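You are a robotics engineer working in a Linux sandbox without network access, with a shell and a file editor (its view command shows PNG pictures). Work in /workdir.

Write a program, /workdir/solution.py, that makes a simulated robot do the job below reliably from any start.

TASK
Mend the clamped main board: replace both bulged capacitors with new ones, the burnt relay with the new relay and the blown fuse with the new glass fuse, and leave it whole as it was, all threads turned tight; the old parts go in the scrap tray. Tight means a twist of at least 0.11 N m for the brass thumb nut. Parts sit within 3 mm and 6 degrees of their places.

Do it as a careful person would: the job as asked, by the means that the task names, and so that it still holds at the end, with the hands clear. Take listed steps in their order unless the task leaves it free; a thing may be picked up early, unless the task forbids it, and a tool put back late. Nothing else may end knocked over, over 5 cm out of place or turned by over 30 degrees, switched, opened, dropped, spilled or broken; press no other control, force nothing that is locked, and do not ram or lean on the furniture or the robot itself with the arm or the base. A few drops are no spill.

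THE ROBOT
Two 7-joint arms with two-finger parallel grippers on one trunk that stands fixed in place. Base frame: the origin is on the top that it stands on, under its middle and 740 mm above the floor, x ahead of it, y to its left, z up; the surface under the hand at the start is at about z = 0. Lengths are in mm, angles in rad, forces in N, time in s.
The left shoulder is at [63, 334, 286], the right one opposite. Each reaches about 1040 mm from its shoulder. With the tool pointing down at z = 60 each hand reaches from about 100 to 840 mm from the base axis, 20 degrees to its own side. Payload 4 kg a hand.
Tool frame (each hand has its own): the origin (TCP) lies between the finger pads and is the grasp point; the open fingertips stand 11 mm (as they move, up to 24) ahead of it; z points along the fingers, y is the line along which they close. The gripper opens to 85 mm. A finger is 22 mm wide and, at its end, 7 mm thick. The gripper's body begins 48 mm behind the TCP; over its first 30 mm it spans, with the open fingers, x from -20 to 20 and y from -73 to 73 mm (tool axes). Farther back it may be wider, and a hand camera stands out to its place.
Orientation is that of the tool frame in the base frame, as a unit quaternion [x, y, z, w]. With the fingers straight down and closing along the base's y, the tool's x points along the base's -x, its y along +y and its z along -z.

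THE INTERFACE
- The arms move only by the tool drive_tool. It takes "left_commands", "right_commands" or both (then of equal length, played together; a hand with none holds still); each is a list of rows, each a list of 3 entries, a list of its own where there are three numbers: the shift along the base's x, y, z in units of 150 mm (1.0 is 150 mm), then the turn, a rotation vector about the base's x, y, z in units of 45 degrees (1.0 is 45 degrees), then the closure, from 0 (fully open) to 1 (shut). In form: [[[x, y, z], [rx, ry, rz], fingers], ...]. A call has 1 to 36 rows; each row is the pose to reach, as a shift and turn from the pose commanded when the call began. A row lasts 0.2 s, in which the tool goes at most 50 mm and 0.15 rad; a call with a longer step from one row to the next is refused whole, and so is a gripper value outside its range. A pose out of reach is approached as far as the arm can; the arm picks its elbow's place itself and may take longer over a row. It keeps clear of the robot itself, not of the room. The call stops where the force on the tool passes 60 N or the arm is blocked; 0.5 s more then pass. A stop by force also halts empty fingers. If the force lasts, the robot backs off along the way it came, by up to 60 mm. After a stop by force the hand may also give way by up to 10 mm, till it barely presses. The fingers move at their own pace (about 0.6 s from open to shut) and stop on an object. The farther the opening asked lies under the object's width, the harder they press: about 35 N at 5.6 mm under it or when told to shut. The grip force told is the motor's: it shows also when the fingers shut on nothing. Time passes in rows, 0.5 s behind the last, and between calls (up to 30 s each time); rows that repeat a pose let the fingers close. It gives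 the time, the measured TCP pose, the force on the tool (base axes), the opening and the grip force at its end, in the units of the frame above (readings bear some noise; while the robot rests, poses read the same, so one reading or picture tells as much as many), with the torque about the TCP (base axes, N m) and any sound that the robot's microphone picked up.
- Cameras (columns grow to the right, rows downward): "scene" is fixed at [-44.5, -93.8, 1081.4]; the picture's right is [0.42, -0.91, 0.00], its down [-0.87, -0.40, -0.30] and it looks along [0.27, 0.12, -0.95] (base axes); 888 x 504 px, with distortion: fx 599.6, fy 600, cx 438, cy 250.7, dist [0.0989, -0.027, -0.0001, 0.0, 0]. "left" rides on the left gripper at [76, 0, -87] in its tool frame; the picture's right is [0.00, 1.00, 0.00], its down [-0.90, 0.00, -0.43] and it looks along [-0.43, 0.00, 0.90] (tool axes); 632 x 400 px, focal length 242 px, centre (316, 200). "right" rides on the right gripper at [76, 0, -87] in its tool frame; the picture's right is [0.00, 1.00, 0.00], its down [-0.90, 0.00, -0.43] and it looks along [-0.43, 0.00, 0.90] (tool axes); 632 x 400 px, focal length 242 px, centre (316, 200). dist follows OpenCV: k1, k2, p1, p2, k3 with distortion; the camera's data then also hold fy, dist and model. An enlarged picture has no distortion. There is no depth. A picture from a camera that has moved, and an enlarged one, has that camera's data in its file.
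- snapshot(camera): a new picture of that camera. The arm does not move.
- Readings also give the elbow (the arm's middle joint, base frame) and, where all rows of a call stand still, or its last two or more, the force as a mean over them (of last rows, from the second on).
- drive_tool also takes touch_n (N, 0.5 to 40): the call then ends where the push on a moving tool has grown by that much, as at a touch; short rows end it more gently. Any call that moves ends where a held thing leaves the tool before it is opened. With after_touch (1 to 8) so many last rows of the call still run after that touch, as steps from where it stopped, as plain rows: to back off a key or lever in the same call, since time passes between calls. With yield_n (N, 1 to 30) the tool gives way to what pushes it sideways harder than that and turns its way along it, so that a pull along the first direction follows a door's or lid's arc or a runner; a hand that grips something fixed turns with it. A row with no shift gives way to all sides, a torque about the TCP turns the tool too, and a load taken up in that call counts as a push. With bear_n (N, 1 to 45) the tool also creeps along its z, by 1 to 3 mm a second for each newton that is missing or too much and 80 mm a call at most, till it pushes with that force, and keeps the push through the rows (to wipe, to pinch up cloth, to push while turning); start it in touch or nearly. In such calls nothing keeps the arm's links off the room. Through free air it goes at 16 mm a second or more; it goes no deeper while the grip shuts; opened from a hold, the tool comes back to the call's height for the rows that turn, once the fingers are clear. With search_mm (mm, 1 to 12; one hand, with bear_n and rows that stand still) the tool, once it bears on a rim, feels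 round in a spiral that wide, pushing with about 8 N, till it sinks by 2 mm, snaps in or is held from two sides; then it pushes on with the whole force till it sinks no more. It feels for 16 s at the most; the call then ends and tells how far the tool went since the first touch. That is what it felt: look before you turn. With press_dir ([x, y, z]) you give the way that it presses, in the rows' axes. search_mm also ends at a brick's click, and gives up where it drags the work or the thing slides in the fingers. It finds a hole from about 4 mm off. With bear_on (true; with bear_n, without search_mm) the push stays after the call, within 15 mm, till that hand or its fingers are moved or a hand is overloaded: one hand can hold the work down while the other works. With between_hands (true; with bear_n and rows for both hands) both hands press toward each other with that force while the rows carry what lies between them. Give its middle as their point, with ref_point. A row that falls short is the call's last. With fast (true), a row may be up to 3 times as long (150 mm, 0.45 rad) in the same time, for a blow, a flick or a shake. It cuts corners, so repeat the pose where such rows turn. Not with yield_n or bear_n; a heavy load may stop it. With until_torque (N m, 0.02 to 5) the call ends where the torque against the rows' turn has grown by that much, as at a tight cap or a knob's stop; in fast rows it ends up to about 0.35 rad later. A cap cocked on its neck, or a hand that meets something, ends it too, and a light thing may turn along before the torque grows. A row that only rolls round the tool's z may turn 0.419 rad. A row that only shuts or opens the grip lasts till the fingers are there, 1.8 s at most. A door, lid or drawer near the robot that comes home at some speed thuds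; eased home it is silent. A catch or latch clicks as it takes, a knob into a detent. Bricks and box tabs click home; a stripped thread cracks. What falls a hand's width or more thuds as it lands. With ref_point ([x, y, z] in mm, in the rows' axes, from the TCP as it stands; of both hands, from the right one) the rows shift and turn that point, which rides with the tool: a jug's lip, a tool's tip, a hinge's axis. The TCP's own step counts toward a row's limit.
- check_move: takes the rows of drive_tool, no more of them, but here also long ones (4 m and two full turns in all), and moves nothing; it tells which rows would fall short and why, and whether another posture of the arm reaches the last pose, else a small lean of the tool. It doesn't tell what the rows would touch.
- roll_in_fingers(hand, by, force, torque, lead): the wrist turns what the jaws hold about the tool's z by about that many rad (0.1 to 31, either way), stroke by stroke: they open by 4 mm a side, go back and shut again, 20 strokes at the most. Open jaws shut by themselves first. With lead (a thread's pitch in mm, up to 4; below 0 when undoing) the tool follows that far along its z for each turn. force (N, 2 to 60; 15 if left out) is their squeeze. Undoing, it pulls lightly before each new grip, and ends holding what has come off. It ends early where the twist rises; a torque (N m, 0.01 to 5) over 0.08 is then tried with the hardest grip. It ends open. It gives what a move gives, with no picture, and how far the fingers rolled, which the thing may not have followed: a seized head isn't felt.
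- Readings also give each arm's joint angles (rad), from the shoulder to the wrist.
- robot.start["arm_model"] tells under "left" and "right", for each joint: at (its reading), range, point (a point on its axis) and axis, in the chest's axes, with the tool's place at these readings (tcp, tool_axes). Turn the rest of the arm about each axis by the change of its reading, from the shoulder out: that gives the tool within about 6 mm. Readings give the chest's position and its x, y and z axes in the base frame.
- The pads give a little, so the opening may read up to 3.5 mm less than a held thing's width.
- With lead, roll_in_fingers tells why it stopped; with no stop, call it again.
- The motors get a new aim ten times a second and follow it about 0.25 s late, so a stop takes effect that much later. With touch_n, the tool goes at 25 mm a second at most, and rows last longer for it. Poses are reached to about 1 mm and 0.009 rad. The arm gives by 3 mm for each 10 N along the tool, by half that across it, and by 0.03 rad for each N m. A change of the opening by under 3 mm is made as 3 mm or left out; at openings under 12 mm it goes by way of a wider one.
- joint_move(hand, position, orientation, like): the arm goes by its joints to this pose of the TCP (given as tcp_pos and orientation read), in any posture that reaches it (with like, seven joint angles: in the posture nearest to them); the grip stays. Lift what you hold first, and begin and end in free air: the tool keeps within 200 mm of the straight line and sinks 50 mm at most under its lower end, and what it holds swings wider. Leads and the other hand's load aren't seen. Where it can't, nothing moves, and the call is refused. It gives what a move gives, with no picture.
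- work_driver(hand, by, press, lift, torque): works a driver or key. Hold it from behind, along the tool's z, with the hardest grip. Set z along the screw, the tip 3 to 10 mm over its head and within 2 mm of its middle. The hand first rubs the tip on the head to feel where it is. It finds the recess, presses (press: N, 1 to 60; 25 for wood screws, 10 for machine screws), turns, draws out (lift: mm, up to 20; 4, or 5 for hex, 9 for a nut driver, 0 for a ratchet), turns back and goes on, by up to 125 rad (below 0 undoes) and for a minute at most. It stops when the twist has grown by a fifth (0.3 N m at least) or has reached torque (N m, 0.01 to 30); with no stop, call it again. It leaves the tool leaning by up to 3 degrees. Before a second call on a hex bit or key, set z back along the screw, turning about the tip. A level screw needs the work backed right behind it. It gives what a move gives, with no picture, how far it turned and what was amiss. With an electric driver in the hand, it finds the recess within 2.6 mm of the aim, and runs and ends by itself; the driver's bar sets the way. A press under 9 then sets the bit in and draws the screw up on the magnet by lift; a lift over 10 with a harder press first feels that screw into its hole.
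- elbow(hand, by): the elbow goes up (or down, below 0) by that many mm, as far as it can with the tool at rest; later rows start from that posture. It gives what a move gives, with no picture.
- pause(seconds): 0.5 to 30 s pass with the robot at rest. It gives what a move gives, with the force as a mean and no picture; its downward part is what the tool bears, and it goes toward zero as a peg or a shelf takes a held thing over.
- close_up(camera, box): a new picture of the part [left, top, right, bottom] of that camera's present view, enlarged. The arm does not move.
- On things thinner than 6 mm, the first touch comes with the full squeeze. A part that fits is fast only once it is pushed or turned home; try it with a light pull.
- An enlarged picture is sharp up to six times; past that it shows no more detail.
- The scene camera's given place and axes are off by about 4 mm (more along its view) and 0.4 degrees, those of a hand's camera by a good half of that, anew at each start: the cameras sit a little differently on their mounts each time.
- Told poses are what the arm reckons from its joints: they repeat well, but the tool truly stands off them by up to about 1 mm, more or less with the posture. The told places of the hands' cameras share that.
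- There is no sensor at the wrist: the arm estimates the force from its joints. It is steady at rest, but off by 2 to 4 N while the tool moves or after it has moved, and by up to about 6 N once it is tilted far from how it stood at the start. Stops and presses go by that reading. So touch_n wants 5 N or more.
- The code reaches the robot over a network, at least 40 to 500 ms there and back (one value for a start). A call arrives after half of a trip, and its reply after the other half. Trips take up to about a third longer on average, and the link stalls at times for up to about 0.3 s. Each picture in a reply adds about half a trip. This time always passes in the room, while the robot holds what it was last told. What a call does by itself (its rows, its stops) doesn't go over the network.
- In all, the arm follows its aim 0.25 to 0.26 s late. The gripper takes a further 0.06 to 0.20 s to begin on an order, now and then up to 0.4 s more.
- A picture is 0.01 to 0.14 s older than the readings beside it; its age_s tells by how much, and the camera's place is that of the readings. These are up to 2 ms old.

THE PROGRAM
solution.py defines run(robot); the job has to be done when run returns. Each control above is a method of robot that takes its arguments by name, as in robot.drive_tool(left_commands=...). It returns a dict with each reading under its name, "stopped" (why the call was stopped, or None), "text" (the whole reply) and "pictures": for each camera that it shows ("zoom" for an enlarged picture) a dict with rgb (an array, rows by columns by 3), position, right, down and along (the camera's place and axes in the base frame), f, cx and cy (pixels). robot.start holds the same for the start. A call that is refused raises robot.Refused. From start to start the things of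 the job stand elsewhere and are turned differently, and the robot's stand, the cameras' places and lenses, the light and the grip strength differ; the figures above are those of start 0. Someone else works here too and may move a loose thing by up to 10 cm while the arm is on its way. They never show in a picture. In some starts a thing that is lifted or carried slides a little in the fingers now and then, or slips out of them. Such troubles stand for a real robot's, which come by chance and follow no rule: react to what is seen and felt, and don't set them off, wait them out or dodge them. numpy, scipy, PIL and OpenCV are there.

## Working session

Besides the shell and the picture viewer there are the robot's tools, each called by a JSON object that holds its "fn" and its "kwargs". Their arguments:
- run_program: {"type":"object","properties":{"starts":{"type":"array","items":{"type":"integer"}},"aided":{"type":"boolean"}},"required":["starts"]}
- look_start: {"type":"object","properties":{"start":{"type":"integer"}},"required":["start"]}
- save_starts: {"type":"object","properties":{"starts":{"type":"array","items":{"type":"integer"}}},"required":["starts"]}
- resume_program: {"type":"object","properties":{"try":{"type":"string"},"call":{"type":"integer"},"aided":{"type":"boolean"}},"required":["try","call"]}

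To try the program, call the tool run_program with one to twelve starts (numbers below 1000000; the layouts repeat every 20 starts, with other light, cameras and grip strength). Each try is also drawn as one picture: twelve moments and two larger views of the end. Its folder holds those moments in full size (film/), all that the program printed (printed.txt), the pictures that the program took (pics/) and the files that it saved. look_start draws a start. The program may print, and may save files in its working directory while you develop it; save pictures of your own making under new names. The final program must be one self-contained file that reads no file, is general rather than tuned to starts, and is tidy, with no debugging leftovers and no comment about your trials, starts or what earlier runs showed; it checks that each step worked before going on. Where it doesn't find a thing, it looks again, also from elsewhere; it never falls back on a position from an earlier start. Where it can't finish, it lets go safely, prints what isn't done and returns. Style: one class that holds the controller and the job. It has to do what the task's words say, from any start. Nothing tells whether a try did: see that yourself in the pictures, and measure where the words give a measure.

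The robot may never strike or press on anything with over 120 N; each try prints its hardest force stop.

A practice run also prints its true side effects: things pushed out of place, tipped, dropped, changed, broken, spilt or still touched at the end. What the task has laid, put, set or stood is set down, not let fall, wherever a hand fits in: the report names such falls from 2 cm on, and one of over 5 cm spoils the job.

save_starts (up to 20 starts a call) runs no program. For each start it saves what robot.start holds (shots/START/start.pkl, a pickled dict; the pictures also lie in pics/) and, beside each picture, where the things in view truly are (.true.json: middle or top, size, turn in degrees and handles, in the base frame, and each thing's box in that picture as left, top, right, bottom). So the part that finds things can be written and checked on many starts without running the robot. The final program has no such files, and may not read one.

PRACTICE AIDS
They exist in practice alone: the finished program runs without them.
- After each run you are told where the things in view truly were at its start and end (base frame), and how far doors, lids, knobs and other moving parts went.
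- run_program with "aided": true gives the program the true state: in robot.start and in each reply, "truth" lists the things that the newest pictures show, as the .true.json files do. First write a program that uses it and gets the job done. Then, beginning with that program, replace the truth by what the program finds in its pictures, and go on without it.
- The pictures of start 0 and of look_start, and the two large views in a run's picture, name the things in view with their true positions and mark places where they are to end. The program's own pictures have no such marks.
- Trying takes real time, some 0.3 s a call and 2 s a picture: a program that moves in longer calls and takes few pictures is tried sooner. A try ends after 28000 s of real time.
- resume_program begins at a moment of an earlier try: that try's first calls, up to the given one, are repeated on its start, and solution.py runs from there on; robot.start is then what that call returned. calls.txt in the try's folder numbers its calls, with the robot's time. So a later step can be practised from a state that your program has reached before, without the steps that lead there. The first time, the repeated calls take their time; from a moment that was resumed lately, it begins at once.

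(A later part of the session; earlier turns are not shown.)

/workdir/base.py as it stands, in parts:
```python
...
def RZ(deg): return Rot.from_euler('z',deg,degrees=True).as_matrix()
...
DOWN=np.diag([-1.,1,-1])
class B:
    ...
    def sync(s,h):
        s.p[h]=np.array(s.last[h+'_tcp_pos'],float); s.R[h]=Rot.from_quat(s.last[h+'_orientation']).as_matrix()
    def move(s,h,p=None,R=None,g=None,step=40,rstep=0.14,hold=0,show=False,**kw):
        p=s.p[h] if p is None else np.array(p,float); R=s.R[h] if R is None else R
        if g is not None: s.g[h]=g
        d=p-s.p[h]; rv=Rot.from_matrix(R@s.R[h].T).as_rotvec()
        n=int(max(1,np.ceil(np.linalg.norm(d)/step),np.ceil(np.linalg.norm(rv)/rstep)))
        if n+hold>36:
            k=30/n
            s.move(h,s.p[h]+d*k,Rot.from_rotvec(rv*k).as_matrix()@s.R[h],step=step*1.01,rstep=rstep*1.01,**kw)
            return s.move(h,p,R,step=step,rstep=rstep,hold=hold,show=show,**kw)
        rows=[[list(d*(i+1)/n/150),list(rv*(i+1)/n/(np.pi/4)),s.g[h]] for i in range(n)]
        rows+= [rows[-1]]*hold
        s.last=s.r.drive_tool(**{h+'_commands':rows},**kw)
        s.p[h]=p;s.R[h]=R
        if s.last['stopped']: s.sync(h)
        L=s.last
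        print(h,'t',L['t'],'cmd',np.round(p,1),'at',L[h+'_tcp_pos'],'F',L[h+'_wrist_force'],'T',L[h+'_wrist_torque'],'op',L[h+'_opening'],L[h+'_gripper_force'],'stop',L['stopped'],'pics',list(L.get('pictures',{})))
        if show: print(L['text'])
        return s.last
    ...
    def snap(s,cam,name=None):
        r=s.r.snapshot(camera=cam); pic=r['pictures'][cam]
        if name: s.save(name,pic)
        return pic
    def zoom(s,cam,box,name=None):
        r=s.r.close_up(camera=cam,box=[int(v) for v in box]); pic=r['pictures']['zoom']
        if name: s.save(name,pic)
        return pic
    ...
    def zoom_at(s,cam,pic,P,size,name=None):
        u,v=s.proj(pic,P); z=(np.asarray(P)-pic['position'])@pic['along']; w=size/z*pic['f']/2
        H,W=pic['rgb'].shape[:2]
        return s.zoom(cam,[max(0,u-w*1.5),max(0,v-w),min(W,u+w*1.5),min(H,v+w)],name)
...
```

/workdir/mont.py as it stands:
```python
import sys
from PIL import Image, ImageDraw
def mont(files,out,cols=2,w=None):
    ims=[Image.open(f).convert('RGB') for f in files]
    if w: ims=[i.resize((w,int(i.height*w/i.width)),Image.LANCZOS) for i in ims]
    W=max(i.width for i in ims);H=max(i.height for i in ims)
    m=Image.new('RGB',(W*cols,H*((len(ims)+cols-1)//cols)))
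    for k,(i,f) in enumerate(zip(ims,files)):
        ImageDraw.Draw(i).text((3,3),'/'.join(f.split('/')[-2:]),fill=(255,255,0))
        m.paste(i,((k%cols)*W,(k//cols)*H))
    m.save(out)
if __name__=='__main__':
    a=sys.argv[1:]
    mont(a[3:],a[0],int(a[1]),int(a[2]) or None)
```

{"fn": "run_program", "kwargs": {"starts": [0], "aided": true}}

```text
start 0: the program ran to its end; ended at 79 s after 8 calls; force stops 0; side effects: none; picture: runs/004_start0/film.png
truly, at the start (base frame, mm): shield cover middle [240.0, 30.0, 60.0], turned -90.0 degrees; filter capacitor middle [309.0, -311.0, 11.0], turned 36.0 degrees; filter capacitor middle [134.0, -269.0, 11.0], turned 42.0 degrees; relay middle [196.0, -131.0, 7.0], turned 106.0 degrees; glass fuse middle [194.0, -230.0, 31.0], turned -90.0 degrees; brass thumb nut middle [240.0, 119.0, 90.0], turned -90.0 degrees; brass thumb nut middle [240.0, -59.0, 90.0], turned -90.0 degrees; blown fuse middle [191.0, 30.0, 46.0], turned -90.0 degrees; scrap top [370.0, 280.0, 4.0], turned -90.0 degrees; main board leaflet middle [516.0, -33.0, 133.0], turned -98.0 degrees; lock ring middle [430.0, 465.0, 6.0], turned -90.0 degrees; television leaflet middle [578.0, 630.0, 133.0], turned -90.0 degrees; magnet sleeve middle [430.0, 540.0, 15.0], turned -90.0 degrees; scrap tray middle [370.0, 280.0, 14.0], turned -90.0 degrees; six-pole ring middle [285.0, 470.0, 21.0], turned -90.0 degrees; button board middle [361.0, 580.0, 28.0], turned -90.0 degrees
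truly, at the end (base frame, mm): shield cover middle [240.0, 30.0, 60.0], turned -90.0 degrees; filter capacitor middle [309.0, -311.0, 11.0], turned 36.0 degrees; filter capacitor middle [134.0, -269.0, 11.0], turned 42.0 degrees; relay middle [196.0, -131.0, 7.0], turned 106.0 degrees; glass fuse middle [194.0, -230.0, 31.0], turned -90.0 degrees; brass thumb nut middle [240.0, 119.0, 90.0], turned -90.0 degrees; brass thumb nut middle [240.0, -59.0, 92.0], turned 20.0 degrees; blown fuse middle [191.0, 30.0, 46.0], turned -90.0 degrees; scrap top [370.0, 280.0, 4.0], turned -90.0 degrees; main board leaflet middle [516.0, -33.0, 133.0], turned -98.0 degrees; lock ring middle [430.0, 465.0, 6.0], turned -90.0 degrees; scrap tray middle [370.0, 280.0, 14.0], turned -90.0 degrees; television leaflet middle [578.0, 630.0, 133.0], turned -90.0 degrees; magnet sleeve middle [430.0, 540.0, 15.0], turned -90.0 degrees; six-pole ring middle [285.0, 470.0, 21.0], turned -90.0 degrees; button board middle [361.0, 580.0, 28.0], turned -90.0 degrees
right t 2.4 cmd [240. -59. 140.] at [239.4, -59.4, 140.3] F [-0.5, 1.4, -1.1] T [-0.18, -0.01, 0.02] op 34.5 0.0 stop None pics []
right t 5.0 cmd [240. -59.  99.] at [240.6, -58.5, 106.1] F [-1.9, 2.5, 0.1] T [-0.48, -0.09, 0.05] op 34.5 0.0 stop stopped in row 3 (right hand): the force on the tool changed by as much as was asked; the commanded pose now lies on the row's line, as far along as the tool got pics []
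t: 5.0
left_tcp_pos: [481.6, 391.2, 361.8]
left_orientation: [-0.001, 1.0, 0.001, 0.0]
left_wrist_force: [0.0, 0.0, 0.0]
left_wrist_torque: [0.02, 0.0, -0.01]
left_opening: 85.3
left_gripper_force: 0.0
left_joint angles: [0.606, 0.403, 1.161, 1.391, -0.367, 1.58, -2.625]
left_elbow: [204.9, 241.2, 671.0]
right_tcp_pos: [240.6, -58.5, 106.1]
right_orientation: [0.0, 1.0, 0.0, -0.001]
right_wrist_force: [-1.9, 2.5, 0.1]
right_wrist_torque: [-0.48, -0.09, 0.05]
right_opening: 34.5
right_gripper_force: 0.0
right_joint angles: [0.642, 0.414, -0.436, 2.175, 0.298, 0.609, 1.848]
right_elbow: [197.0, -234.9, 672.1]
right joints allow a turn about the tool's z of: [6.283, -2.269]
chest position: [-0.1, -0.1, 285.8]
chest axes: [[1.0, 0.0, 0.0], [0.0, 1.0, 0.0], [0.0, 0.0, 1.0]]
stopped in row 3 (right hand): the force on the tool changed by as much as was asked; the commanded pose now lies on the row's line, as far along as the tool got
t: 78.4
left_tcp_pos: [481.6, 391.2, 361.8]
left_orientation: [-0.001, 1.0, 0.001, 0.0]
left_wrist_force: [-0.2, 0.2, -0.1]
left_mean force: [-0.02, 0.16, -0.1]
left_wrist_torque: [-0.04, -0.05, -0.02]
left_opening: 85.3
left_gripper_force: 0.0
left_joint angles: [0.606, 0.403, 1.161, 1.391, -0.367, 1.58, -2.625]
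left_elbow: [204.9, 241.2, 671.0]
right_tcp_pos: [240.2, -58.9, 109.7]
right_orientation: [0.818, -0.576, -0.004, -0.003]
right_wrist_force: [-1.1, 0.8, -1.0]
right_mean force: [-1.09, 0.97, -1.02]
right_wrist_torque: [-0.11, -0.13, 0.0]
right_opening: 28.4
right_gripper_force: 0.0
right_joint angles: [0.108, 0.874, -1.4, 2.161, 1.025, 1.079, 2.986]
right_elbow: [378.0, -306.0, 560.9]
chest position: [-0.1, -0.1, 285.8]
chest axes: [[1.0, 0.0, 0.0], [0.0, 1.0, 0.0], [0.0, 0.0, 1.0]]
fingers rolled: -14.486
strokes: 6
[{'name': 'brass thumb nut', 'centre': [240.0, 119.0, 90.0], 'size': [19.0, 18.0, 14.0], 'yaw': -90.0, 'tilt': 0, 'foot_top_z': [83.0, 97.0]}, {'name': 'brass thumb nut', 'centre': [240.0, -59.0, 92.0], 'size': [19.0, 18.0, 14.0], 'yaw': 20.0, 'tilt': 0, 'foot_top_z': [85.0, 99.0]}]
```

```bash
cd /workdir; cat > summ2.py <<'E'
import json,pickle,sys
for s in [0,20,40,1000,1,21,41,1001,2,22,42,12,32,50012,15,35,50015,18,38]:
    out=[]
    seen=set()
    for c in ['scene','left','right']:
        for t in json.load(open(f'shots/{s}/pics/000_{c}.true.json'))['things']:
            k=(t['name'],tuple(t.get('centre',t.get('top'))))
            if k in seen: continue
            seen.add(k); out.append(t)
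    d=pickle.load(open(f'shots/{s}/start.pkl','rb'))
    print(s,d['right_tcp_pos'],d['pictures']['scene']['position'],d['pictures']['right']['f'],d['pictures']['left']['f'],d['pictures']['right'].get('dist'),[(t['name'][:5],[int(x) for x in t['centre'][:2]],t['yaw']) for t in sorted(out,key=lambda t:t['name']) if t['name'] in('filter capacitor','relay','shield cover')])
E
python3 summ2.py; R=runs/004_start0;  python3 mont.py v/b.png 3 0 $R/{n1,n1z,n2z}.png; ls -la --time-style=full-iso $R | head -20
```

```text
0 [452.1, -83.5, 321.8] [ -44.5  -93.8 1081.4] 242.4 242.4 None [('filte', [309, -311], 36.0), ('filte', [134, -269], 42.0), ('relay', [196, -131], 106.0), ('shiel', [240, 30], -90.0)]
20 [364.1, -92.6, 356.8] [-102.8   67.4  997.2] 242.4 242.4 None [('filte', [309, -311], 36.0), ('filte', [134, -269], 42.0), ('relay', [196, -131], 106.0), ('shiel', [240, 30], -90.0)]
40 [372.2, -55.1, 333.5] [  1.4 500.8 864.8] 242.4 242.4 None [('filte', [309, -311], 36.0), ('filte', [134, -269], 42.0), ('relay', [196, -131], 106.0), ('shiel', [240, 30], -90.0)]
1000 [372.2, -52.7, 349.6] [-8.4100e+01  7.0000e-01  1.0067e+03] 242.4 242.4 None [('filte', [309, -311], 36.0), ('filte', [134, -269], 42.0), ('relay', [196, -131], 106.0), ('shiel', [240, 30], -90.0)]
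1 [374.7, -24.3, 286.9] [-71.4 184.6 998.4] 242.4 242.4 None [('filte', [469, -77], 155.0), ('filte', [158, -30], 28.0), ('relay', [377, -66], -126.0), ('shiel', [290, 130], -90.0)]
21 [375.8, 25.3, 306.1] [-35.6 889.9 722.6] 242.4 242.4 None [('filte', [469, -77], 155.0), ('relay', [377, -66], -126.0), ('shiel', [290, 130], -90.0)]
41 [376.1, 15.2, 278.2] [ 38.6 768.7 800.7] 242.4 242.4 None [('filte', [469, -77], 155.0), ('relay', [377, -66], -126.0), ('shiel', [290, 130], -90.0)]
1001 [373.9, 42.3, 302.8] [-20.4 818.1 674.8] 242.4 242.4 None [('filte', [469, -77], 155.0), ('relay', [377, -66], -126.0), ('shiel', [290, 130], -90.0)]
2 [373.9, 43.7, 360.6] [ -80.4   53.  1115. ] 242.4 242.4 None [('filte', [318, -220], -88.0), ('filte', [88, -160], 125.0), ('relay', [100, -61], -79.0), ('shiel', [190, 80], -90.0)]
22 [376.2, 2.9, 365.4] [-161.8  115.6 1095.6] 242.4 242.4 None [('filte', [318, -221], -88.0), ('filte', [88, -160], 125.0), ('relay', [100, -61], -79.0), ('shiel', [190, 80], -90.0)]
42 [375.8, 16.9, 357.7] [-97.1 -10.  804.8] 242.4 242.4 None [('filte', [318, -220], -88.0), ('filte', [88, -160], 125.0), ('relay', [100, -61], -79.0), ('shiel', [190, 80], -90.0)]
12 [376.0, 6.2, 350.1] [-307.5  472.6  937.4] 242.4 242.4 None [('filte', [107, -146], -156.0), ('relay', [98, -234], 35.0), ('shiel', [190, 80], -90.0)]
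32 [375.2, -23.2, 339.3] [-513.6  523.6  699.2] 242.4 242.4 None [('filte', [107, -146], -156.0), ('relay', [98, -234], 35.0), ('shiel', [190, 80], -90.0)]
50012 [376.0, -9.6, 386.7] [-108.4  103.9 1101.1] 242.4 242.4 None [('filte', [65, -68], -139.0), ('filte', [107, -146], -156.0), ('relay', [98, -234], 35.0), ('shiel', [190, 80], -90.0)]
15 [371.5, 59.8, 296.0] [-102.7   14.1  800.9] 242.4 242.4 None [('filte', [55, 119], -136.0), ('filte', [315, -203], 150.0), ('relay', [156, -194], -22.0), ('shiel', [190, 130], -90.0)]
35 [374.6, 33.2, 366.8] [-133.6  134.3 1071.2] 242.4 242.4 None [('filte', [55, 119], -136.0), ('filte', [315, -203], 150.0), ('relay', [156, -194], -22.0), ('shiel', [190, 130], -90.0)]
50015 [375.9, 9.8, 382.3] [-110.7  105.1 1062.9] 242.4 242.4 None [('filte', [55, 119], -136.0), ('filte', [315, -203], 150.0), ('relay', [156, -194], -22.0), ('shiel', [190, 130], -90.0)]
18 [370.9, 63.5, 291.3] [ -48.5  320.1 1062.5] 242.4 242.4 None [('filte', [297, -73], -41.0), ('filte', [211, -1], -93.0), ('relay', [173, 71], -83.0), ('shiel', [290, 130], -90.0)]
38 [375.0, 30.2, 306.3] [-209.7 -342.1  751.2] 242.4 242.4 None [('filte', [297, -73], -41.0), ('filte', [211, -1], -93.0), ('relay', [173, 71], -83.0), ('shiel', [290, 130], -90.0)]
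total 3276
drwxr-xr-x 4 agent agent    4096 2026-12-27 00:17:52.269623507 +0000 .
drwxr-xr-x 4 agent agent    4096 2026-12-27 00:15:19.737623507 +0000 ..
-rw-r--r-- 1 agent agent     150 1970-01-01 00:00:00.000000000 +0000 calls.txt
drwxr-xr-x 2 agent agent    4096 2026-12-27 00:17:52.257623507 +0000 film
-rw-r--r-- 1 agent agent 1232679 1970-01-01 00:00:00.000000000 +0000 film.png
-rw-r--r-- 1 agent agent     193 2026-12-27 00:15:25.989623507 +0000 n0.json
-rw-r--r-- 1 agent agent  372919 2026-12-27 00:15:25.985623507 +0000 n0.png
-rw-r--r-- 1 agent agent     194 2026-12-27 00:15:31.139405264 +0000 n1.json
-rw-r--r-- 1 agent agent  364072 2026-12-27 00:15:31.137623507 +0000 n1.png
-rw-r--r-- 1 agent agent     192 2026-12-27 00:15:33.404606743 +0000 n1z.json
-rw-r--r-- 1 agent agent  339973 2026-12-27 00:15:33.401623507 +0000 n1z.png
-rw-r--r-- 1 agent agent     195 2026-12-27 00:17:33.575420369 +0000 n2z.json
-rw-r--r-- 1 agent agent  389147 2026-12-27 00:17:33.573623507 +0000 n2z.png
drwxr-xr-x 2 agent agent    4096 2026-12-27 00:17:34.892218034 +0000 pics
-rw-r--r-- 1 agent agent    2482 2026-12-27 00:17:33.575420369 +0000 printed.txt
-rw-r--r-- 1 agent agent     272 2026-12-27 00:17:34.960906641 +0000 s1.json
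-rw-r--r-- 1 agent agent  590477 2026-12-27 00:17:34.957623507 +0000 s1.png
-rw-r--r-- 1 agent agent    3472 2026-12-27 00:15:19.745619063 +0000 solution.py
```

View /workdir/v/b.png

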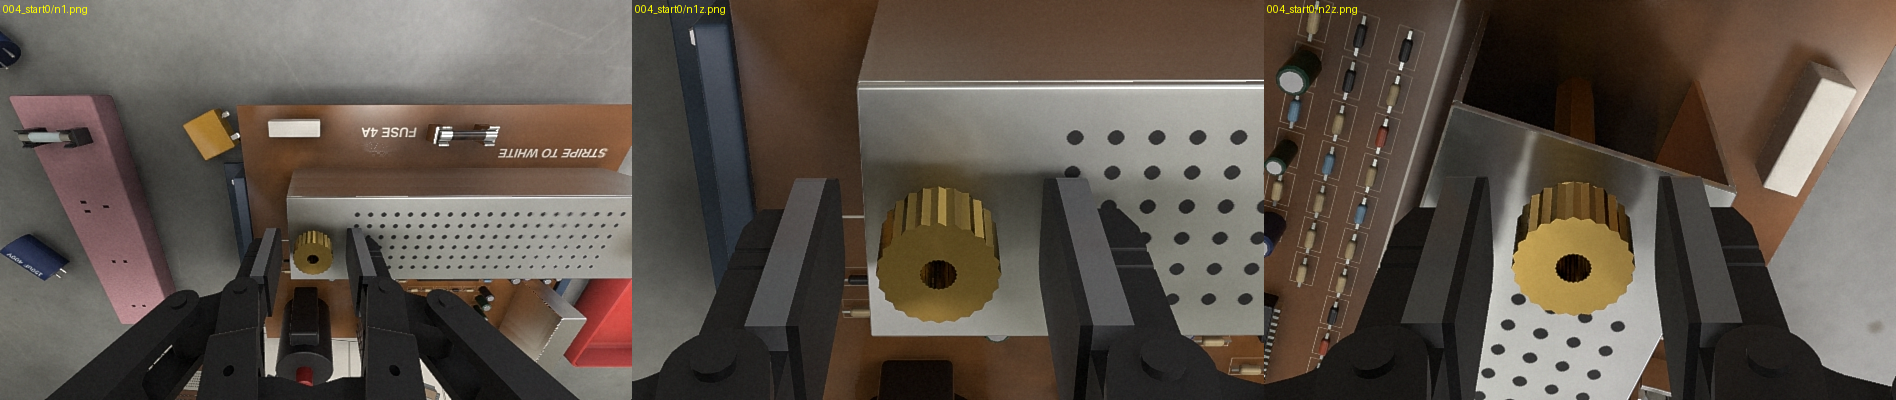

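```bash
cd /workdir && cat >> base.py <<'E'
    def rep(s,h,tag=''):
        L=s.last
        print(tag,h,'t',L['t'],'cmd',np.round(s.p[h],1),'at',L[h+'_tcp_pos'],'F',L.get(h+'_mean force',L[h+'_wrist_force']),'T',L[h+'_wrist_torque'],'op',L[h+'_opening'],L[h+'_gripper_force'],'q',L[h+'_joint angles'],'stop',L['stopped'],[l for l in L['text'].split('\n') if 'sound' in l or 'heard' in l])
    def spin(s,h,ang,dz=0,hold=0,step=0.41,**kw):
        n=int(np.ceil(abs(ang)/step))
        rows=[[[0,0,dz*(i+1)/n/150],[0,0,ang*(i+1)/n/(np.pi/4)],s.g[h]] for i in range(n)]
        rows+=[rows[-1]]*hold
        s.last=s.r.drive_tool(**{h+'_commands':rows},**kw)
        s.p[h]=s.p[h]+[0,0,dz]; s.R[h]=RZ(np.degrees(ang))@s.R[h]
        if s.last['stopped']: s.sync(h)
        s.rep(h,'spin')
    def grip(s,h,w,n=1):
        s.g[h]=float(np.clip(1-w/85,0,1))
        s.last=s.r.drive_tool(**{h+'_commands':[[[0,0,0],[0,0,0],s.g[h]]]*n})
        s.rep(h,'grip')
E
cat > e3.py <<'E'
def run(robot):
    b=B(robot)
    h='right'
    def undo(y,spot):
        b.move(h,[240,y,140],g=1-28/85)
        b.move(h,[240,y,108.5],step=20)
        for k in range(10):
            q7=b.last[h+'_joint angles'][6]
            b.spin(h,-2.6-q7)
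            b.grip(h,0)
            b.spin(h,5.2,hold=2)
            z=b.p[h][2]
            b.move(h,b.p[h]+[0,0,5],hold=3); b.rep(h,'pull')
            if b.last[h+'_mean force'][2]>-6: break
            b.move(h,b.p[h]+[0,0,-4.3])
            b.grip(h,28)
        b.move(h,b.p[h]+[0,0,15])
        b.zoom(h,[216,170,416,300],'nutoff%d'%y)
        b.move(h,b.p[h]+[0,0,30])
        b.spin(h,-1.0)
        b.move(h,[spot[0],spot[1],150],DOWN)
        b.move(h,[spot[0],spot[1],40])
        b.move(h,[spot[0],spot[1],15],touch_n=6); b.rep(h)
        b.grip(h,30)
        b.move(h,[spot[0],spot[1],150])
    undo(-59,[400,-300])
    undo(119,[440,-300])
    b.move(h,[240,30,140],RZ(-90)@DOWN,g=1-70/85)
    b.snap(h,'c0')
    b.move(h,[240,30,85])
    b.grip(h,0)
    b.snap(h,'c1')
    b.move(h,[240,30,160],step=15)
    b.snap(h,'c2')
    b.move(h,[350,-420,170],RZ(-90)@DOWN)
    b.move(h,[350,-420,60])
    b.move(h,[350,-420,35],touch_n=8); b.rep(h)
    b.grip(h,70)
    b.move(h,[350,-420,170])
    b.move(h,[290,30,170],DOWN)
    pic=b.snap(h,'o0')
    print(b.last.get('truth'))
    b.zoom_at(h,pic,[240,30,60],120,'o1')
    b.zoom_at(h,pic,[240,66,60],60,'o2')
    b.zoom_at(h,pic,[240,0,60],60,'o3')
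    b.snap('scene','s1')
E
cat base.py e3.py > solution.py
```

```text
(no output)
```

{"fn": "run_program", "kwargs": {"starts": [0], "aided": true}}

```text
start 0: the program ran to its end; ended at 277 s after 132 calls; force stops 0; side effects: none; picture: runs/005_start0/film.png
truly, at the start (base frame, mm): shield cover middle [240.0, 30.0, 60.0], turned -90.0 degrees; filter capacitor middle [309.0, -311.0, 11.0], turned 36.0 degrees; filter capacitor middle [134.0, -269.0, 11.0], turned 42.0 degrees; relay middle [196.0, -131.0, 7.0], turned 106.0 degrees; glass fuse middle [194.0, -230.0, 31.0], turned -90.0 degrees; brass thumb nut middle [240.0, 119.0, 90.0], turned -90.0 degrees; brass thumb nut middle [240.0, -59.0, 90.0], turned -90.0 degrees; blown fuse middle [191.0, 30.0, 46.0], turned -90.0 degrees; scrap top [370.0, 280.0, 4.0], turned -90.0 degrees; main board leaflet middle [516.0, -33.0, 133.0], turned -98.0 degrees; lock ring middle [430.0, 465.0, 6.0], turned -90.0 degrees; television leaflet middle [578.0, 630.0, 133.0], turned -90.0 degrees; magnet sleeve middle [430.0, 540.0, 15.0], turned -90.0 degrees; scrap tray middle [370.0, 280.0, 14.0], turned -90.0 degrees; six-pole ring middle [285.0, 470.0, 21.0], turned -90.0 degrees; button board middle [361.0, 580.0, 28.0], turned -90.0 degrees
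truly, at the end (base frame, mm): shield cover middle [350.0, -420.0, 24.0], turned -90.0 degrees; filter capacitor middle [309.0, -311.0, 11.0], turned 36.0 degrees; filter capacitor middle [240.0, 48.0, 52.0], turned -90.0 degrees; filter capacitor middle [134.0, -269.0, 11.0], turned 42.0 degrees; relay middle [196.0, -131.0, 7.0], turned 106.0 degrees; glass fuse middle [194.0, -230.0, 31.0], turned -90.0 degrees; brass thumb nut middle [441.0, -299.0, 7.0], turned 48.0 degrees; brass thumb nut middle [401.0, -300.0, 7.0], turned 33.0 degrees; bulged capacitor middle [240.0, 84.0, 52.0], turned -90.0 degrees; bulged capacitor middle [240.0, 12.0, 52.0], turned -90.0 degrees; burnt relay middle [240.0, -24.0, 45.0], turned -90.0 degrees; blown fuse middle [191.0, 30.0, 46.0], turned -90.0 degrees; scrap top [370.0, 280.0, 4.0], turned -90.0 degrees; main board leaflet middle [516.0, -31.0, 133.0], turned -98.0 degrees; scrap tray middle [370.0, 280.0, 14.0], turned -90.0 degrees; lock ring middle [430.0, 465.0, 6.0], turned -90.0 degrees
8, 0.332, 2.32, -0.461, 0.375, 2.354] stop None []
right t 272.8 cmd [ 350. -420.  170.] at [349.9, -419.9, 170.1] F [-0.6, 2.7, -2.5] T [-0.33, -0.03, -0.01] op 70.5 0.1 stop None pics []
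right t 276.0 cmd [290.  30. 170.] at [289.6, 31.2, 169.6] F [-1.5, 1.0, 0.2] T [-0.18, -0.11, 0.04] op 70.5 0.0 stop None pics []
[{'name': 'shield cover', 'centre': [350.0, -420.0, 24.0], 'size': [204.0, 52.0, 47.0], 'yaw': -90.0, 'tilt': 0, 'foot_top_z': [0.0, 47.0]}, {'name': 'filter capacitor', 'centre': [309.0, -311.0, 11.0], 'size': [22.0, 22.0, 46.0], 'yaw': 36.0, 'tilt': 90, 'foot_top_z': [0.0, 22.0]}, {'name': 'filter capacitor', 'centre': [134.0, -269.0, 11.0], 'size': [22.0, 22.0, 46.0], 'yaw': 42.0, 'tilt': 90, 'foot_top_z': [0.0, 22.0]}, {'name': 'relay', 'centre': [196.0, -131.0, 7.0], 'size': [14.0, 28.0, 32.0], 'yaw': 106.0, 'tilt': 90, 'foot_top_z': [0.0, 14.0]}, {'name': 'glass fuse', 'centre': [194.0, -230.0, 31.0], 'size': [32.0, 6.0, 6.0], 'yaw': -90.0, 'tilt': 11, 'foot_top_z': [27.0, 35.0]}, {'name': 'brass thumb nut', 'centre': [441.0, -299.0, 7.0], 'size': [19.0, 18.0, 14.0], 'yaw': 48.0, 'tilt': 0, 'foot_top_z': [0.0, 14.0]}, {'name': 'brass thumb nut', 'centre': [401.0, -300.0, 7.0], 'size': [19.0, 18.0, 14.0], 'yaw': 33.0, 'tilt': 0, 'foot_top_z': [0.0, 14.0]}, {'name': 'blown fuse', 'centre': [191.0, 30.0, 46.0], 'size': [32.0, 6.0, 6.0], 'yaw': -90.0, 'tilt': 0, 'foot_top_z': [43.0, 49.0]}, {'name': 'scrap', 'top': [370.0, 280.0, 4.0], 'size': [114.0, 144.0], 'yaw': -90.0}, {'name': 'main board leaflet', 'centre': [516.0, -31.0, 133.0], 'size': [420.0, 193.0, 265.0], 'yaw': -98.0, 'tilt': 0, 'foot_top_z': [0.0, 265.0]}, {'name': 'scrap tray', 'centre': [370.0, 280.0, 14.0], 'size': [120.0, 150.0, 28.0], 'yaw': -90.0, 'tilt': 0, 'foot_top_z': [0.0, 28.0]}, {'name': 'lock ring', 'centre': [430.0, 465.0, 6.0], 'size': [40.0, 40.0, 11.0], 'yaw': -90.0, 'tilt': 0, 'foot_top_z': [0.0, 11.0]}, {'name': 'television leaflet', 'centre': [578.0, 630.0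, 133.0], 'size': [420.0, 193.0, 265.0], 'yaw': -90.0, 'tilt': 0, 'foot_top_z': [0.0, 265.0]}, {'name': 'magnet sleeve', 'centre': [430.0, 540.0, 15.0], 'size': [38.0, 38.0, 30.0], 'yaw': -90.0, 'tilt': 0, 'foot_top_z': [0.0, 30.0]}, {'name': 'six-pole ring', 'centre': [285.0, 470.0, 21.0], 'size': [42.0, 60.0, 3.0], 'yaw': -90.0, 'tilt': 0, 'foot_top_z': [20.0, 23.0]}, {'name': 'button board', 'centre': [361.0, 580.0, 28.0], 'size': [60.0, 9.0, 40.0], 'yaw': -90.0, 'tilt': 1, 'foot_top_z': [8.0, 48.0]}]
```

```bash
cd /workdir; R=runs/005_start0; grep -E "^(spin|pull|grip)|^ right" $R/printed.txt | cut -c1-230 | head -48;  python3 mont.py v/b.png 3 0 $R/{nutoff-59,c1,c2,o0,o1,o2,o3}.png; tail -12 $R/calls.txt
```

```text
spin right t 7.4 cmd [240.  -59.  108.5] at [240.1, -59.4, 108.5] F [0.9, 2.4, 0.7] T [-0.31, 0.23, 0.08] op 28.1 0.0 q [1.892, 0.719, 1.37, 2.22, -0.899, 0.974, -1.295] stop None []
grip right t 8.4 cmd [240.  -59.  108.5] at [240.3, -59.3, 107.9] F [1.19, 2.42, 1.01] T [-0.26, 0.13, -0.1] op 18.8 35.0 q [1.888, 0.719, 1.367, 2.222, -0.901, 0.97, -1.292] stop None []
spin right t 13.2 cmd [240.  -59.  108.5] at [239.8, -59.1, 108.2] F [-4.15, 1.87, -0.5] T [-0.23, 0.06, 0.06] op 18.8 34.6 q [0.11, 0.913, -1.435, 2.164, 1.058, 1.124, 1.78] stop None []
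pull right t 14.6 cmd [240.  -59.  113.5] at [239.8, -59.1, 108.2] F [-1.85, 5.51, -14.16] T [-0.19, 0.04, 0.06] op 18.8 34.6 q [0.11, 0.913, -1.435, 2.162, 1.056, 1.124, 1.78] stop None []
grip right t 17.9 cmd [240.  -59.  109.2] at [239.9, -59.4, 109.4] F [-1.02, 3.05, -2.26] T [-0.49, 0.08, 0.03] op 27.5 0.1 q [0.108, 0.909, -1.435, 2.161, 1.049, 1.122, 1.782] stop None []
spin right t 21.5 cmd [240.  -59.  109.2] at [240.2, -59.5, 108.8] F [0.2, 0.4, -0.5] T [0.0, 0.06, 0.1] op 27.5 0.1 q [1.892, 0.723, 1.372, 2.217, -0.895, 0.977, -0.475] stop None []
grip right t 22.7 cmd [240.  -59.  109.2] at [240.4, -59.1, 108.6] F [-0.34, 1.33, -0.04] T [-0.06, 0.04, 0.01] op 18.8 34.8 q [1.888, 0.723, 1.368, 2.215, -0.894, 0.979, -0.475] stop None []
spin right t 27.5 cmd [240.  -59.  109.2] at [240.0, -59.5, 108.9] F [-1.0, 1.45, -1.75] T [-0.32, 0.12, -0.04] op 18.8 34.8 q [0.112, 1.129, -1.639, 2.161, 1.166, 1.381, 2.452] stop None []
pull right t 28.9 cmd [240.  -59.  114.2] at [240.0, -59.5, 108.9] F [0.56, 4.25, -15.23] T [-0.22, 0.13, -0.05] op 18.8 34.9 q [0.112, 1.127, -1.637, 2.159, 1.164, 1.379, 2.452] stop None []
grip right t 32.2 cmd [240.  -59.  109.9] at [240.0, -59.5, 109.8] F [0.32, 2.1, -2.79] T [-0.36, 0.08, 0.02] op 27.5 0.0 q [0.112, 1.126, -1.639, 2.159, 1.161, 1.379, 2.454] stop None []
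spin right t 36.6 cmd [240.  -59.  109.9] at [239.7, -58.9, 110.4] F [-1.2, 2.1, 1.0] T [-0.27, -0.27, -0.04] op 27.5 0.1 q [1.778, 0.546, 1.105, 2.21, -0.703, 0.798, -0.565] stop None []
grip right t 37.6 cmd [240.  -59.  109.9] at [239.7, -58.7, 109.5] F [-1.31, 1.82, 0.24] T [-0.23, -0.33, 0.08] op 18.8 35.2 q [1.775, 0.546, 1.096, 2.211, -0.705, 0.792, -0.555] stop None []
spin right t 42.4 cmd [240.  -59.  109.9] at [240.1, -58.7, 109.8] F [-3.36, 0.87, 1.86] T [-0.2, -0.22, -0.02] op 18.8 34.8 q [0.126, 1.21, -1.714, 2.159, 1.197, 1.482, 2.55] stop None []
pull right t 43.8 cmd [240.  -59.  114.9] at [240.1, -58.7, 109.8] F [-2.66, 5.64, -11.97] T [-0.17, -0.22, 0.02] op 18.8 34.7 q [0.126, 1.21, -1.712, 2.159, 1.196, 1.48, 2.552] stop None []
grip right t 47.2 cmd [240.  -59.  110.6] at [240.0, -59.2, 110.5] F [-1.48, 1.79, 0.32] T [-0.21, -0.05, -0.12] op 28.4 0.1 q [0.124, 1.208, -1.714, 2.159, 1.192, 1.482, 2.553] stop None []
spin right t 51.4 cmd [240.  -59.  110.6] at [240.2, -58.9, 111.0] F [-0.5, 2.7, 0.8] T [-0.42, 0.04, -0.1] op 28.4 0.0 q [1.901, 0.733, 1.393, 2.211, -0.897, 0.998, -0.279] stop None []
grip right t 52.5 cmd [240.  -59.  110.6] at [240.2, -58.9, 110.7] F [-0.1, 3.82, 0.76] T [-0.43, 0.06, -0.09] op 18.3 34.6 q [1.899, 0.733, 1.389, 2.211, -0.897, 0.997, -0.276] stop None []
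spin right t 57.1 cmd [240.  -59.  110.6] at [240.0, -59.3, 110.8] F [-0.96, 0.37, -0.99] T [-0.2, 0.18, -0.01] op 18.3 35.1 q [0.143, 1.283, -1.782, 2.159, 1.218, 1.578, 2.562] stop None []
pull right t 58.5 cmd [240.  -59.  115.6] at [240.0, -59.3, 110.8] F [0.97, 2.97, -15.25] T [-0.18, 0.2, -0.02] op 18.3 35.0 q [0.143, 1.281, -1.782, 2.159, 1.216, 1.576, 2.562] stop None []
grip right t 60.4 cmd [240.  -59.  111.3] at [240.1, -59.2, 110.9] F [0.2, 0.78, -1.46] T [-0.11, 0.11, -0.03] op 28.1 0.0 q [0.143, 1.281, -1.78, 2.157, 1.216, 1.576, 2.562] stop None []
spin right t 64.6 cmd [240.  -59.  111.3] at [239.6, -58.8, 111.7] F [-0.7, 1.6, -0.5] T [-0.21, 0.04, -0.11] op 28.1 0.0 q [1.909, 0.744, 1.41, 2.213, -0.904, 1.011, -0.236] stop None []
grip right t 65.9 cmd [240.  -59.  111.3] at [240.0, -58.8, 111.3] F [0.14, 2.66, -0.25] T [-0.31, 0.13, 0.06] op 18.3 35.0 q [1.906, 0.744, 1.407, 2.211, -0.904, 1.011, -0.234] stop None []
spin right t 70.5 cmd [240.  -59.  111.3] at [240.2, -59.0, 111.5] F [-2.84, -0.22, 0.46] T [-0.09, -0.08, 0.12] op 18.0 34.8 q [0.134, 1.25, -1.754, 2.159, 1.206, 1.538, 2.62] stop None []
pull right t 71.9 cmd [240.  -59.  116.3] at [240.1, -59.0, 111.5] F [-0.79, 2.49, -14.32] T [-0.04, -0.09, 0.06] op 18.0 34.7 q [0.133, 1.246, -1.752, 2.157, 1.206, 1.534, 2.618] stop None []
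grip right t 74.2 cmd [240. -59. 112.] at [240.2, -58.9, 111.5] F [-1.13, 0.47, 0.09] T [-0.07, -0.03, 0.03] op 28.1 0.1 q [0.14, 1.243, -1.747, 2.154, 1.203, 1.536, 2.618] stop None []
spin right t 78.4 cmd [240. -59. 112.] at [240.2, -58.7, 112.5] F [-0.2, 2.4, -1.0] T [-0.35, 0.11, 0.0] op 28.1 0.0 q [1.925, 0.812, 1.487, 2.208, -0.946, 1.091, -0.194] stop None []
grip right t 79.6 cmd [240. -59. 112.] at [240.3, -58.8, 112.3] F [-0.53, 2.23, -0.63] T [-0.4, -0.12, 0.01] op 18.8 34.6 q [1.922, 0.812, 1.484, 2.206, -0.946, 1.091, -0.19] stop None []
spin right t 84.2 cmd [240. -59. 112.] at [240.3, -59.2, 112.7] F [-2.63, 0.07, 0.86] T [-0.48, 0.17, -0.05] op 18.8 34.7 q [0.133, 1.244, -1.754, 2.157, 1.203, 1.534, 2.602] stop None []
pull right t 85.6 cmd [240. -59. 117.] at [240.3, -59.2, 112.7] F [-0.6, 2.94, -12.98] T [-0.47, 0.12, 0.02] op 18.8 34.8 q [0.133, 1.241, -1.752, 2.157, 1.201, 1.532, 2.604] stop None []
grip right t 87.5 cmd [240.  -59.  112.7] at [240.3, -59.1, 112.8] F [-0.04, 1.73, -0.97] T [-0.36, 0.27, -0.05] op 28.4 0.1 q [0.133, 1.241, -1.751, 2.157, 1.201, 1.531, 2.604] stop None []
spin right t 91.7 cmd [240.  -59.  112.7] at [240.2, -59.3, 113.0] F [-1.3, 0.9, -0.9] T [-0.11, -0.04, 0.02] op 28.4 0.0 q [1.927, 0.808, 1.491, 2.211, -0.948, 1.089, -0.194] stop None []
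grip right t 92.7 cmd [240.  -59.  112.7] at [240.4, -59.2, 112.8] F [-0.75, 1.78, -1.21] T [-0.08, -0.1, 0.05] op 18.8 35.0 q [1.925, 0.808, 1.487, 2.211, -0.949, 1.087, -0.19] stop None []
spin right t 97.2 cmd [240.  -59.  112.7] at [240.3, -59.5, 113.2] F [-1.89, 1.78, 1.24] T [-0.67, 0.12, -0.03] op 18.8 34.6 q [0.133, 1.243, -1.754, 2.155, 1.199, 1.536, 2.599] stop None []
pull right t 98.7 cmd [240.  -59.  117.7] at [240.3, -59.5, 113.2] F [-0.08, 4.88, -12.76] T [-0.66, 0.12, 0.0] op 18.8 34.9 q [0.133, 1.239, -1.752, 2.154, 1.197, 1.532, 2.597] stop None []
grip right t 100.5 cmd [240.  -59.  113.4] at [240.3, -59.4, 113.2] F [0.22, 3.48, -0.58] T [-0.61, 0.1, -0.1] op 27.5 0.0 q [0.133, 1.239, -1.751, 2.154, 1.199, 1.532, 2.602] stop None []
spin right t 104.7 cmd [240.  -59.  113.4] at [240.5, -58.4, 113.6] F [-1.1, 1.4, -1.3] T [-0.31, -0.04, -0.02] op 27.5 0.1 q [1.927, 0.806, 1.487, 2.208, -0.942, 1.087, -0.206] stop None []
grip right t 105.9 cmd [240.  -59.  113.4] at [240.3, -58.9, 113.4] F [-1.45, 1.22, -1.07] T [-0.31, -0.2, 0.02] op 18.3 34.8 q [1.925, 0.806, 1.485, 2.208, -0.941, 1.087, -0.206] stop None []
spin right t 110.4 cmd [240.  -59.  113.4] at [240.7, -58.9, 113.4] F [-2.05, 2.72, -0.7] T [-0.46, -0.01, -0.02] op 18.3 35.2 q [0.133, 1.243, -1.752, 2.15, 1.197, 1.536, 2.602] stop None []
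pull right t 111.9 cmd [240.  -59.  118.4] at [240.6, -59.2, 118.4] F [-1.45, 3.77, -2.15] T [-0.54, -0.18, -0.08] op 18.3 34.8 q [0.131, 1.232, -1.761, 2.145, 1.183, 1.541, 2.608] stop None []
spin right t 115.0 cmd [240.  -59.  163.4] at [240.1, -58.8, 163.2] F [-0.3, 2.0, -0.8] T [-0.31, 0.06, 0.02] op 18.3 34.9 q [0.079, 0.6, -1.304, 2.08, 0.702, 1.011, 2.154] stop None []
 right t 120.1 cmd [ 399.5 -300.4   25.7] at [399.5, -300.4, 25.7] F [-0.7, 0.5, 0.4] T [-0.03, -0.09, -0.05] op 18.3 35.0 q [-0.508, 0.815, -0.857, 2.185, 1.087, 0.668, 2.0] stop stopped in row 1 (right hand): the force on the to
grip right t 121.3 cmd [ 399.5 -300.4   25.7] at [400.5, -299.9, 25.4] F [-0.69, 0.45, -0.48] T [-0.06, -0.08, -0.01] op 29.9 0.1 q [-0.506, 0.815, -0.857, 2.182, 1.086, 0.67, 2.002] stop None []
spin right t 131.3 cmd [240.  119.  108.5] at [241.0, 118.7, 108.1] F [-0.1, 2.6, -1.2] T [-0.4, 0.0, 0.08] op 27.3 0.1 q [1.843, 0.902, 1.168, 1.695, -0.895, 1.175, -1.25] stop None []
grip right t 132.5 cmd [240.  119.  108.5] at [240.8, 118.4, 108.8] F [-0.87, 2.03, -0.65] T [-0.48, 0.1, -0.01] op 18.3 34.9 q [1.841, 0.899, 1.166, 1.693, -0.892, 1.176, -1.251] stop None []
spin right t 137.5 cmd [240.  119.  108.5] at [239.6, 117.9, 108.9] F [-5.83, -2.36, 0.42] T [-0.48, -0.22, 0.0] op 18.3 34.8 q [0.543, 1.025, -1.25, 1.642, 1.019, 1.257, 2.382] stop None []
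pull right t 138.9 cmd [240.  119.  113.5] at [239.6, 118.0, 108.9] F [-5.63, 0.65, -9.55] T [-0.43, -0.18, -0.03] op 18.3 35.4 q [0.543, 1.025, -1.248, 1.641, 1.018, 1.257, 2.386] stop None []
grip right t 142.3 cmd [240.  119.  109.2] at [239.6, 118.7, 109.0] F [-1.64, 2.04, -0.91] T [-0.3, -0.08, -0.1] op 28.1 0.0 q [0.552, 1.021, -1.241, 1.634, 1.012, 1.26, 2.375] stop None []
spin right t 146.8 cmd [240.  119.  109.2] at [240.9, 119.3, 109.8] F [-2.6, 0.2, -1.6] T [-0.07, -0.27, -0.05] op 28.1 0.0 q [1.773, 0.815, 1.002, 1.688, -0.77, 1.082, -1.127] stop None []
121 262.6 s snapshot
122 266.4 s drive_tool
123 268.4 s drive_tool
124 269.9 s drive_tool
125 271.1 s drive_tool
126 272.8 s drive_tool
127 276.0 s drive_tool
128 276.1 s snapshot
129 276.3 s close_up
130 276.5 s close_up
131 276.7 s close_up
132 276.9 s snapshot
```

View /workdir/v/b.png

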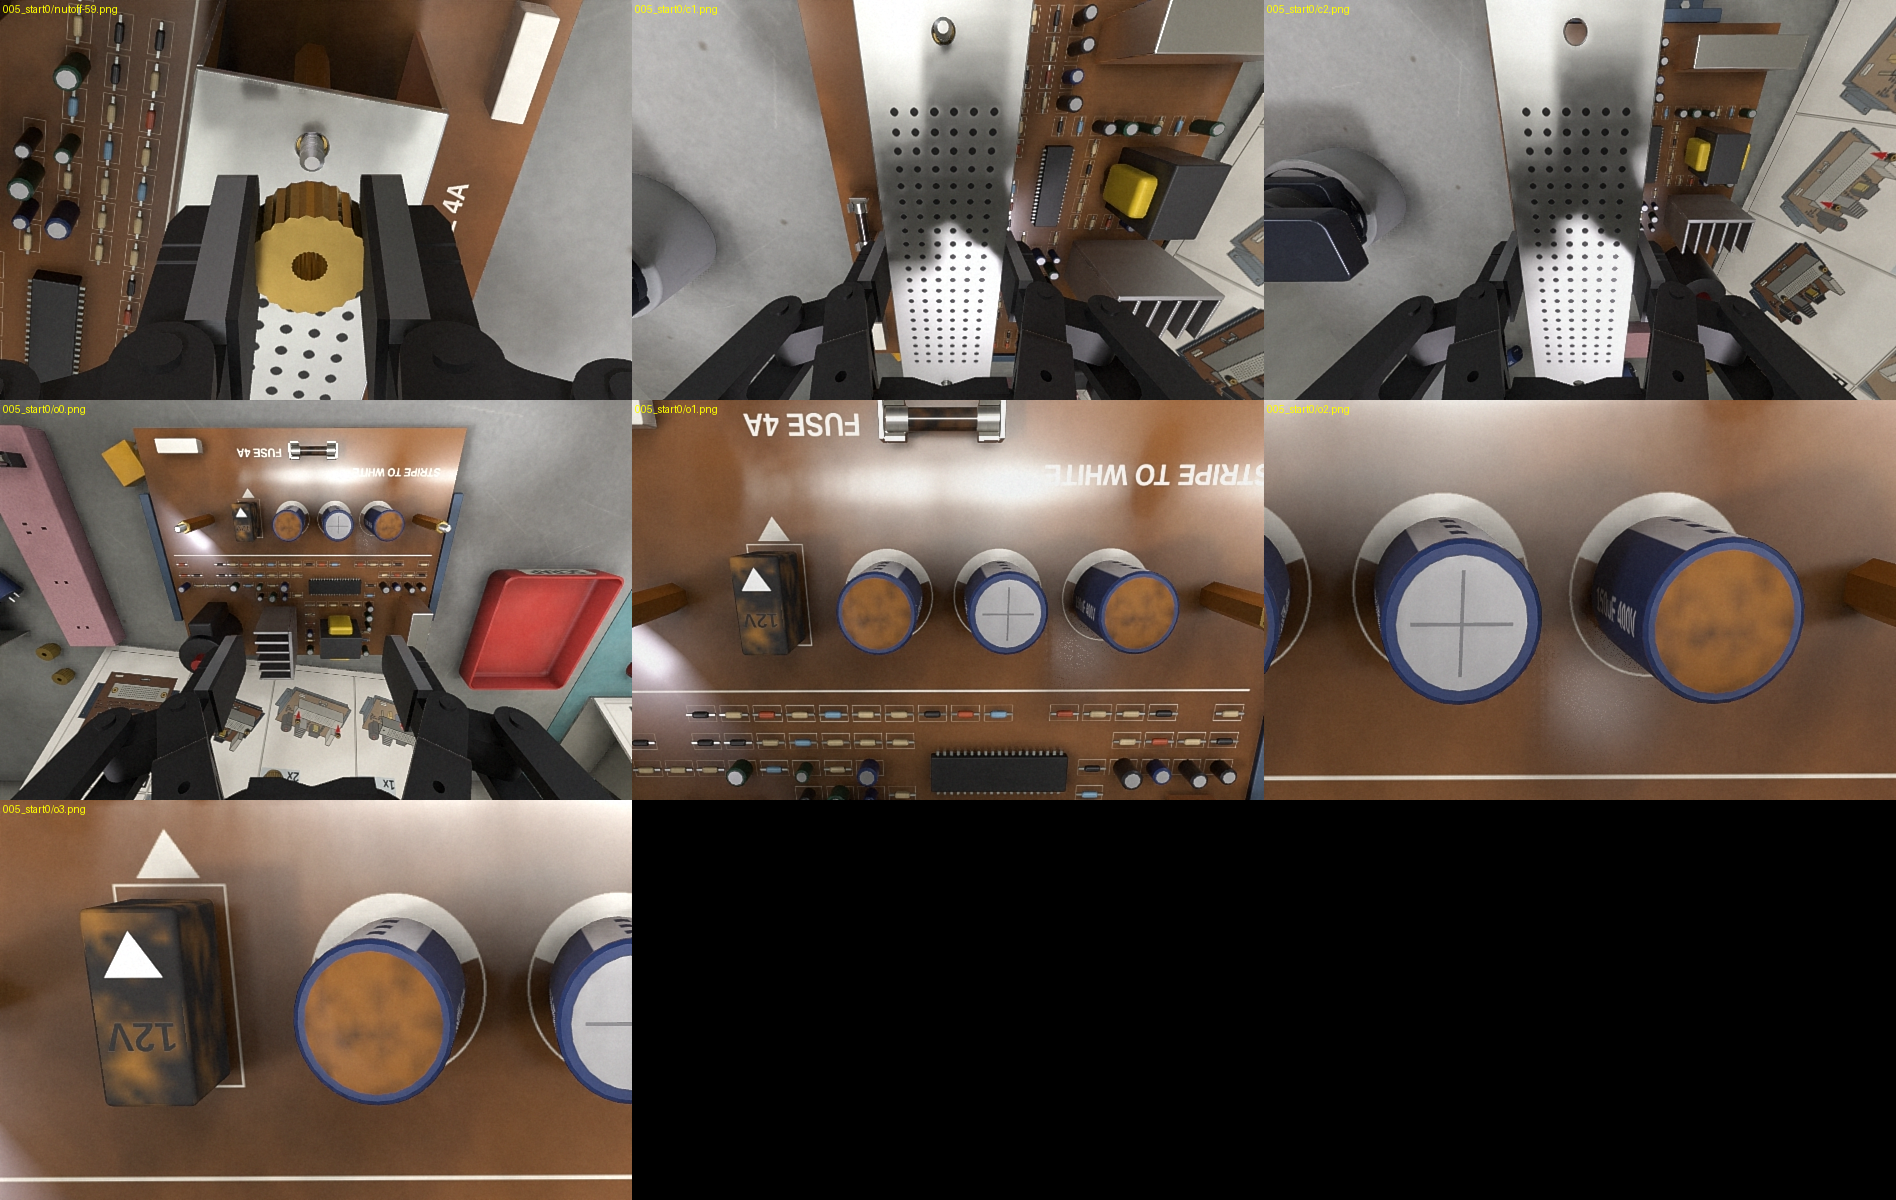

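```bash
cd /workdir
cat > e4.py <<'E'
import time
def run(robot):
    b=B(robot)
    h='right'
    Y=RZ(-90)@DOWN
    t0=time.time()
    b.move(h,[240,12,110],Y,g=1-34/85)
    b.move(h,[240,12,78],step=15,hold=2); b.rep(h)
    b.zoom(h,[216,170,416,300],'a0')
    b.grip(h,0,3)
    b.zoom(h,[216,170,416,300],'a1')
    for k in range(6):
        b.move(h,b.p[h]+[0,0,2.5],hold=2); b.rep(h,'pull')
    b.move(h,[240,12,110])
    b.zoom(h,[216,140,416,270],'a2')
    print('real',time.time()-t0)
    for dx,dy,dyaw in [(0,0,0),(0,0.7,0),(0,1.4,0),(0,2.1,0),(1.2,0,0),(0,0,8),(0,0,16)]:
        print('== try',dx,dy,dyaw)
        b.move(h,[240+dx,12+dy,88],RZ(dyaw)@Y,hold=1); b.rep(h)
        for z in (83,80,77,73):
            b.move(h,[240+dx,12+dy,z],hold=2,step=2); b.rep(h,'push')
            if b.last[h+'_tcp_pos'][2]>82 and z<=80: break
        b.move(h,[240+dx,12+dy,92],step=3); b.rep(h,'out')
    b.zoom(h,[216,140,416,270],'a3')
    print('real',time.time()-t0)
E
sed -i "s/^        print(h,'t',L\['t'\],'cmd'/        if show: print(h,'t',L['t'],'cmd'/; s/,'q',L\[h+'_joint angles'\],'stop',L\['stopped'\]/,'stop',(L['stopped'] or '')[:60]/" base.py
cat base.py e4.py > solution.py
```

```text
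(no output)
```

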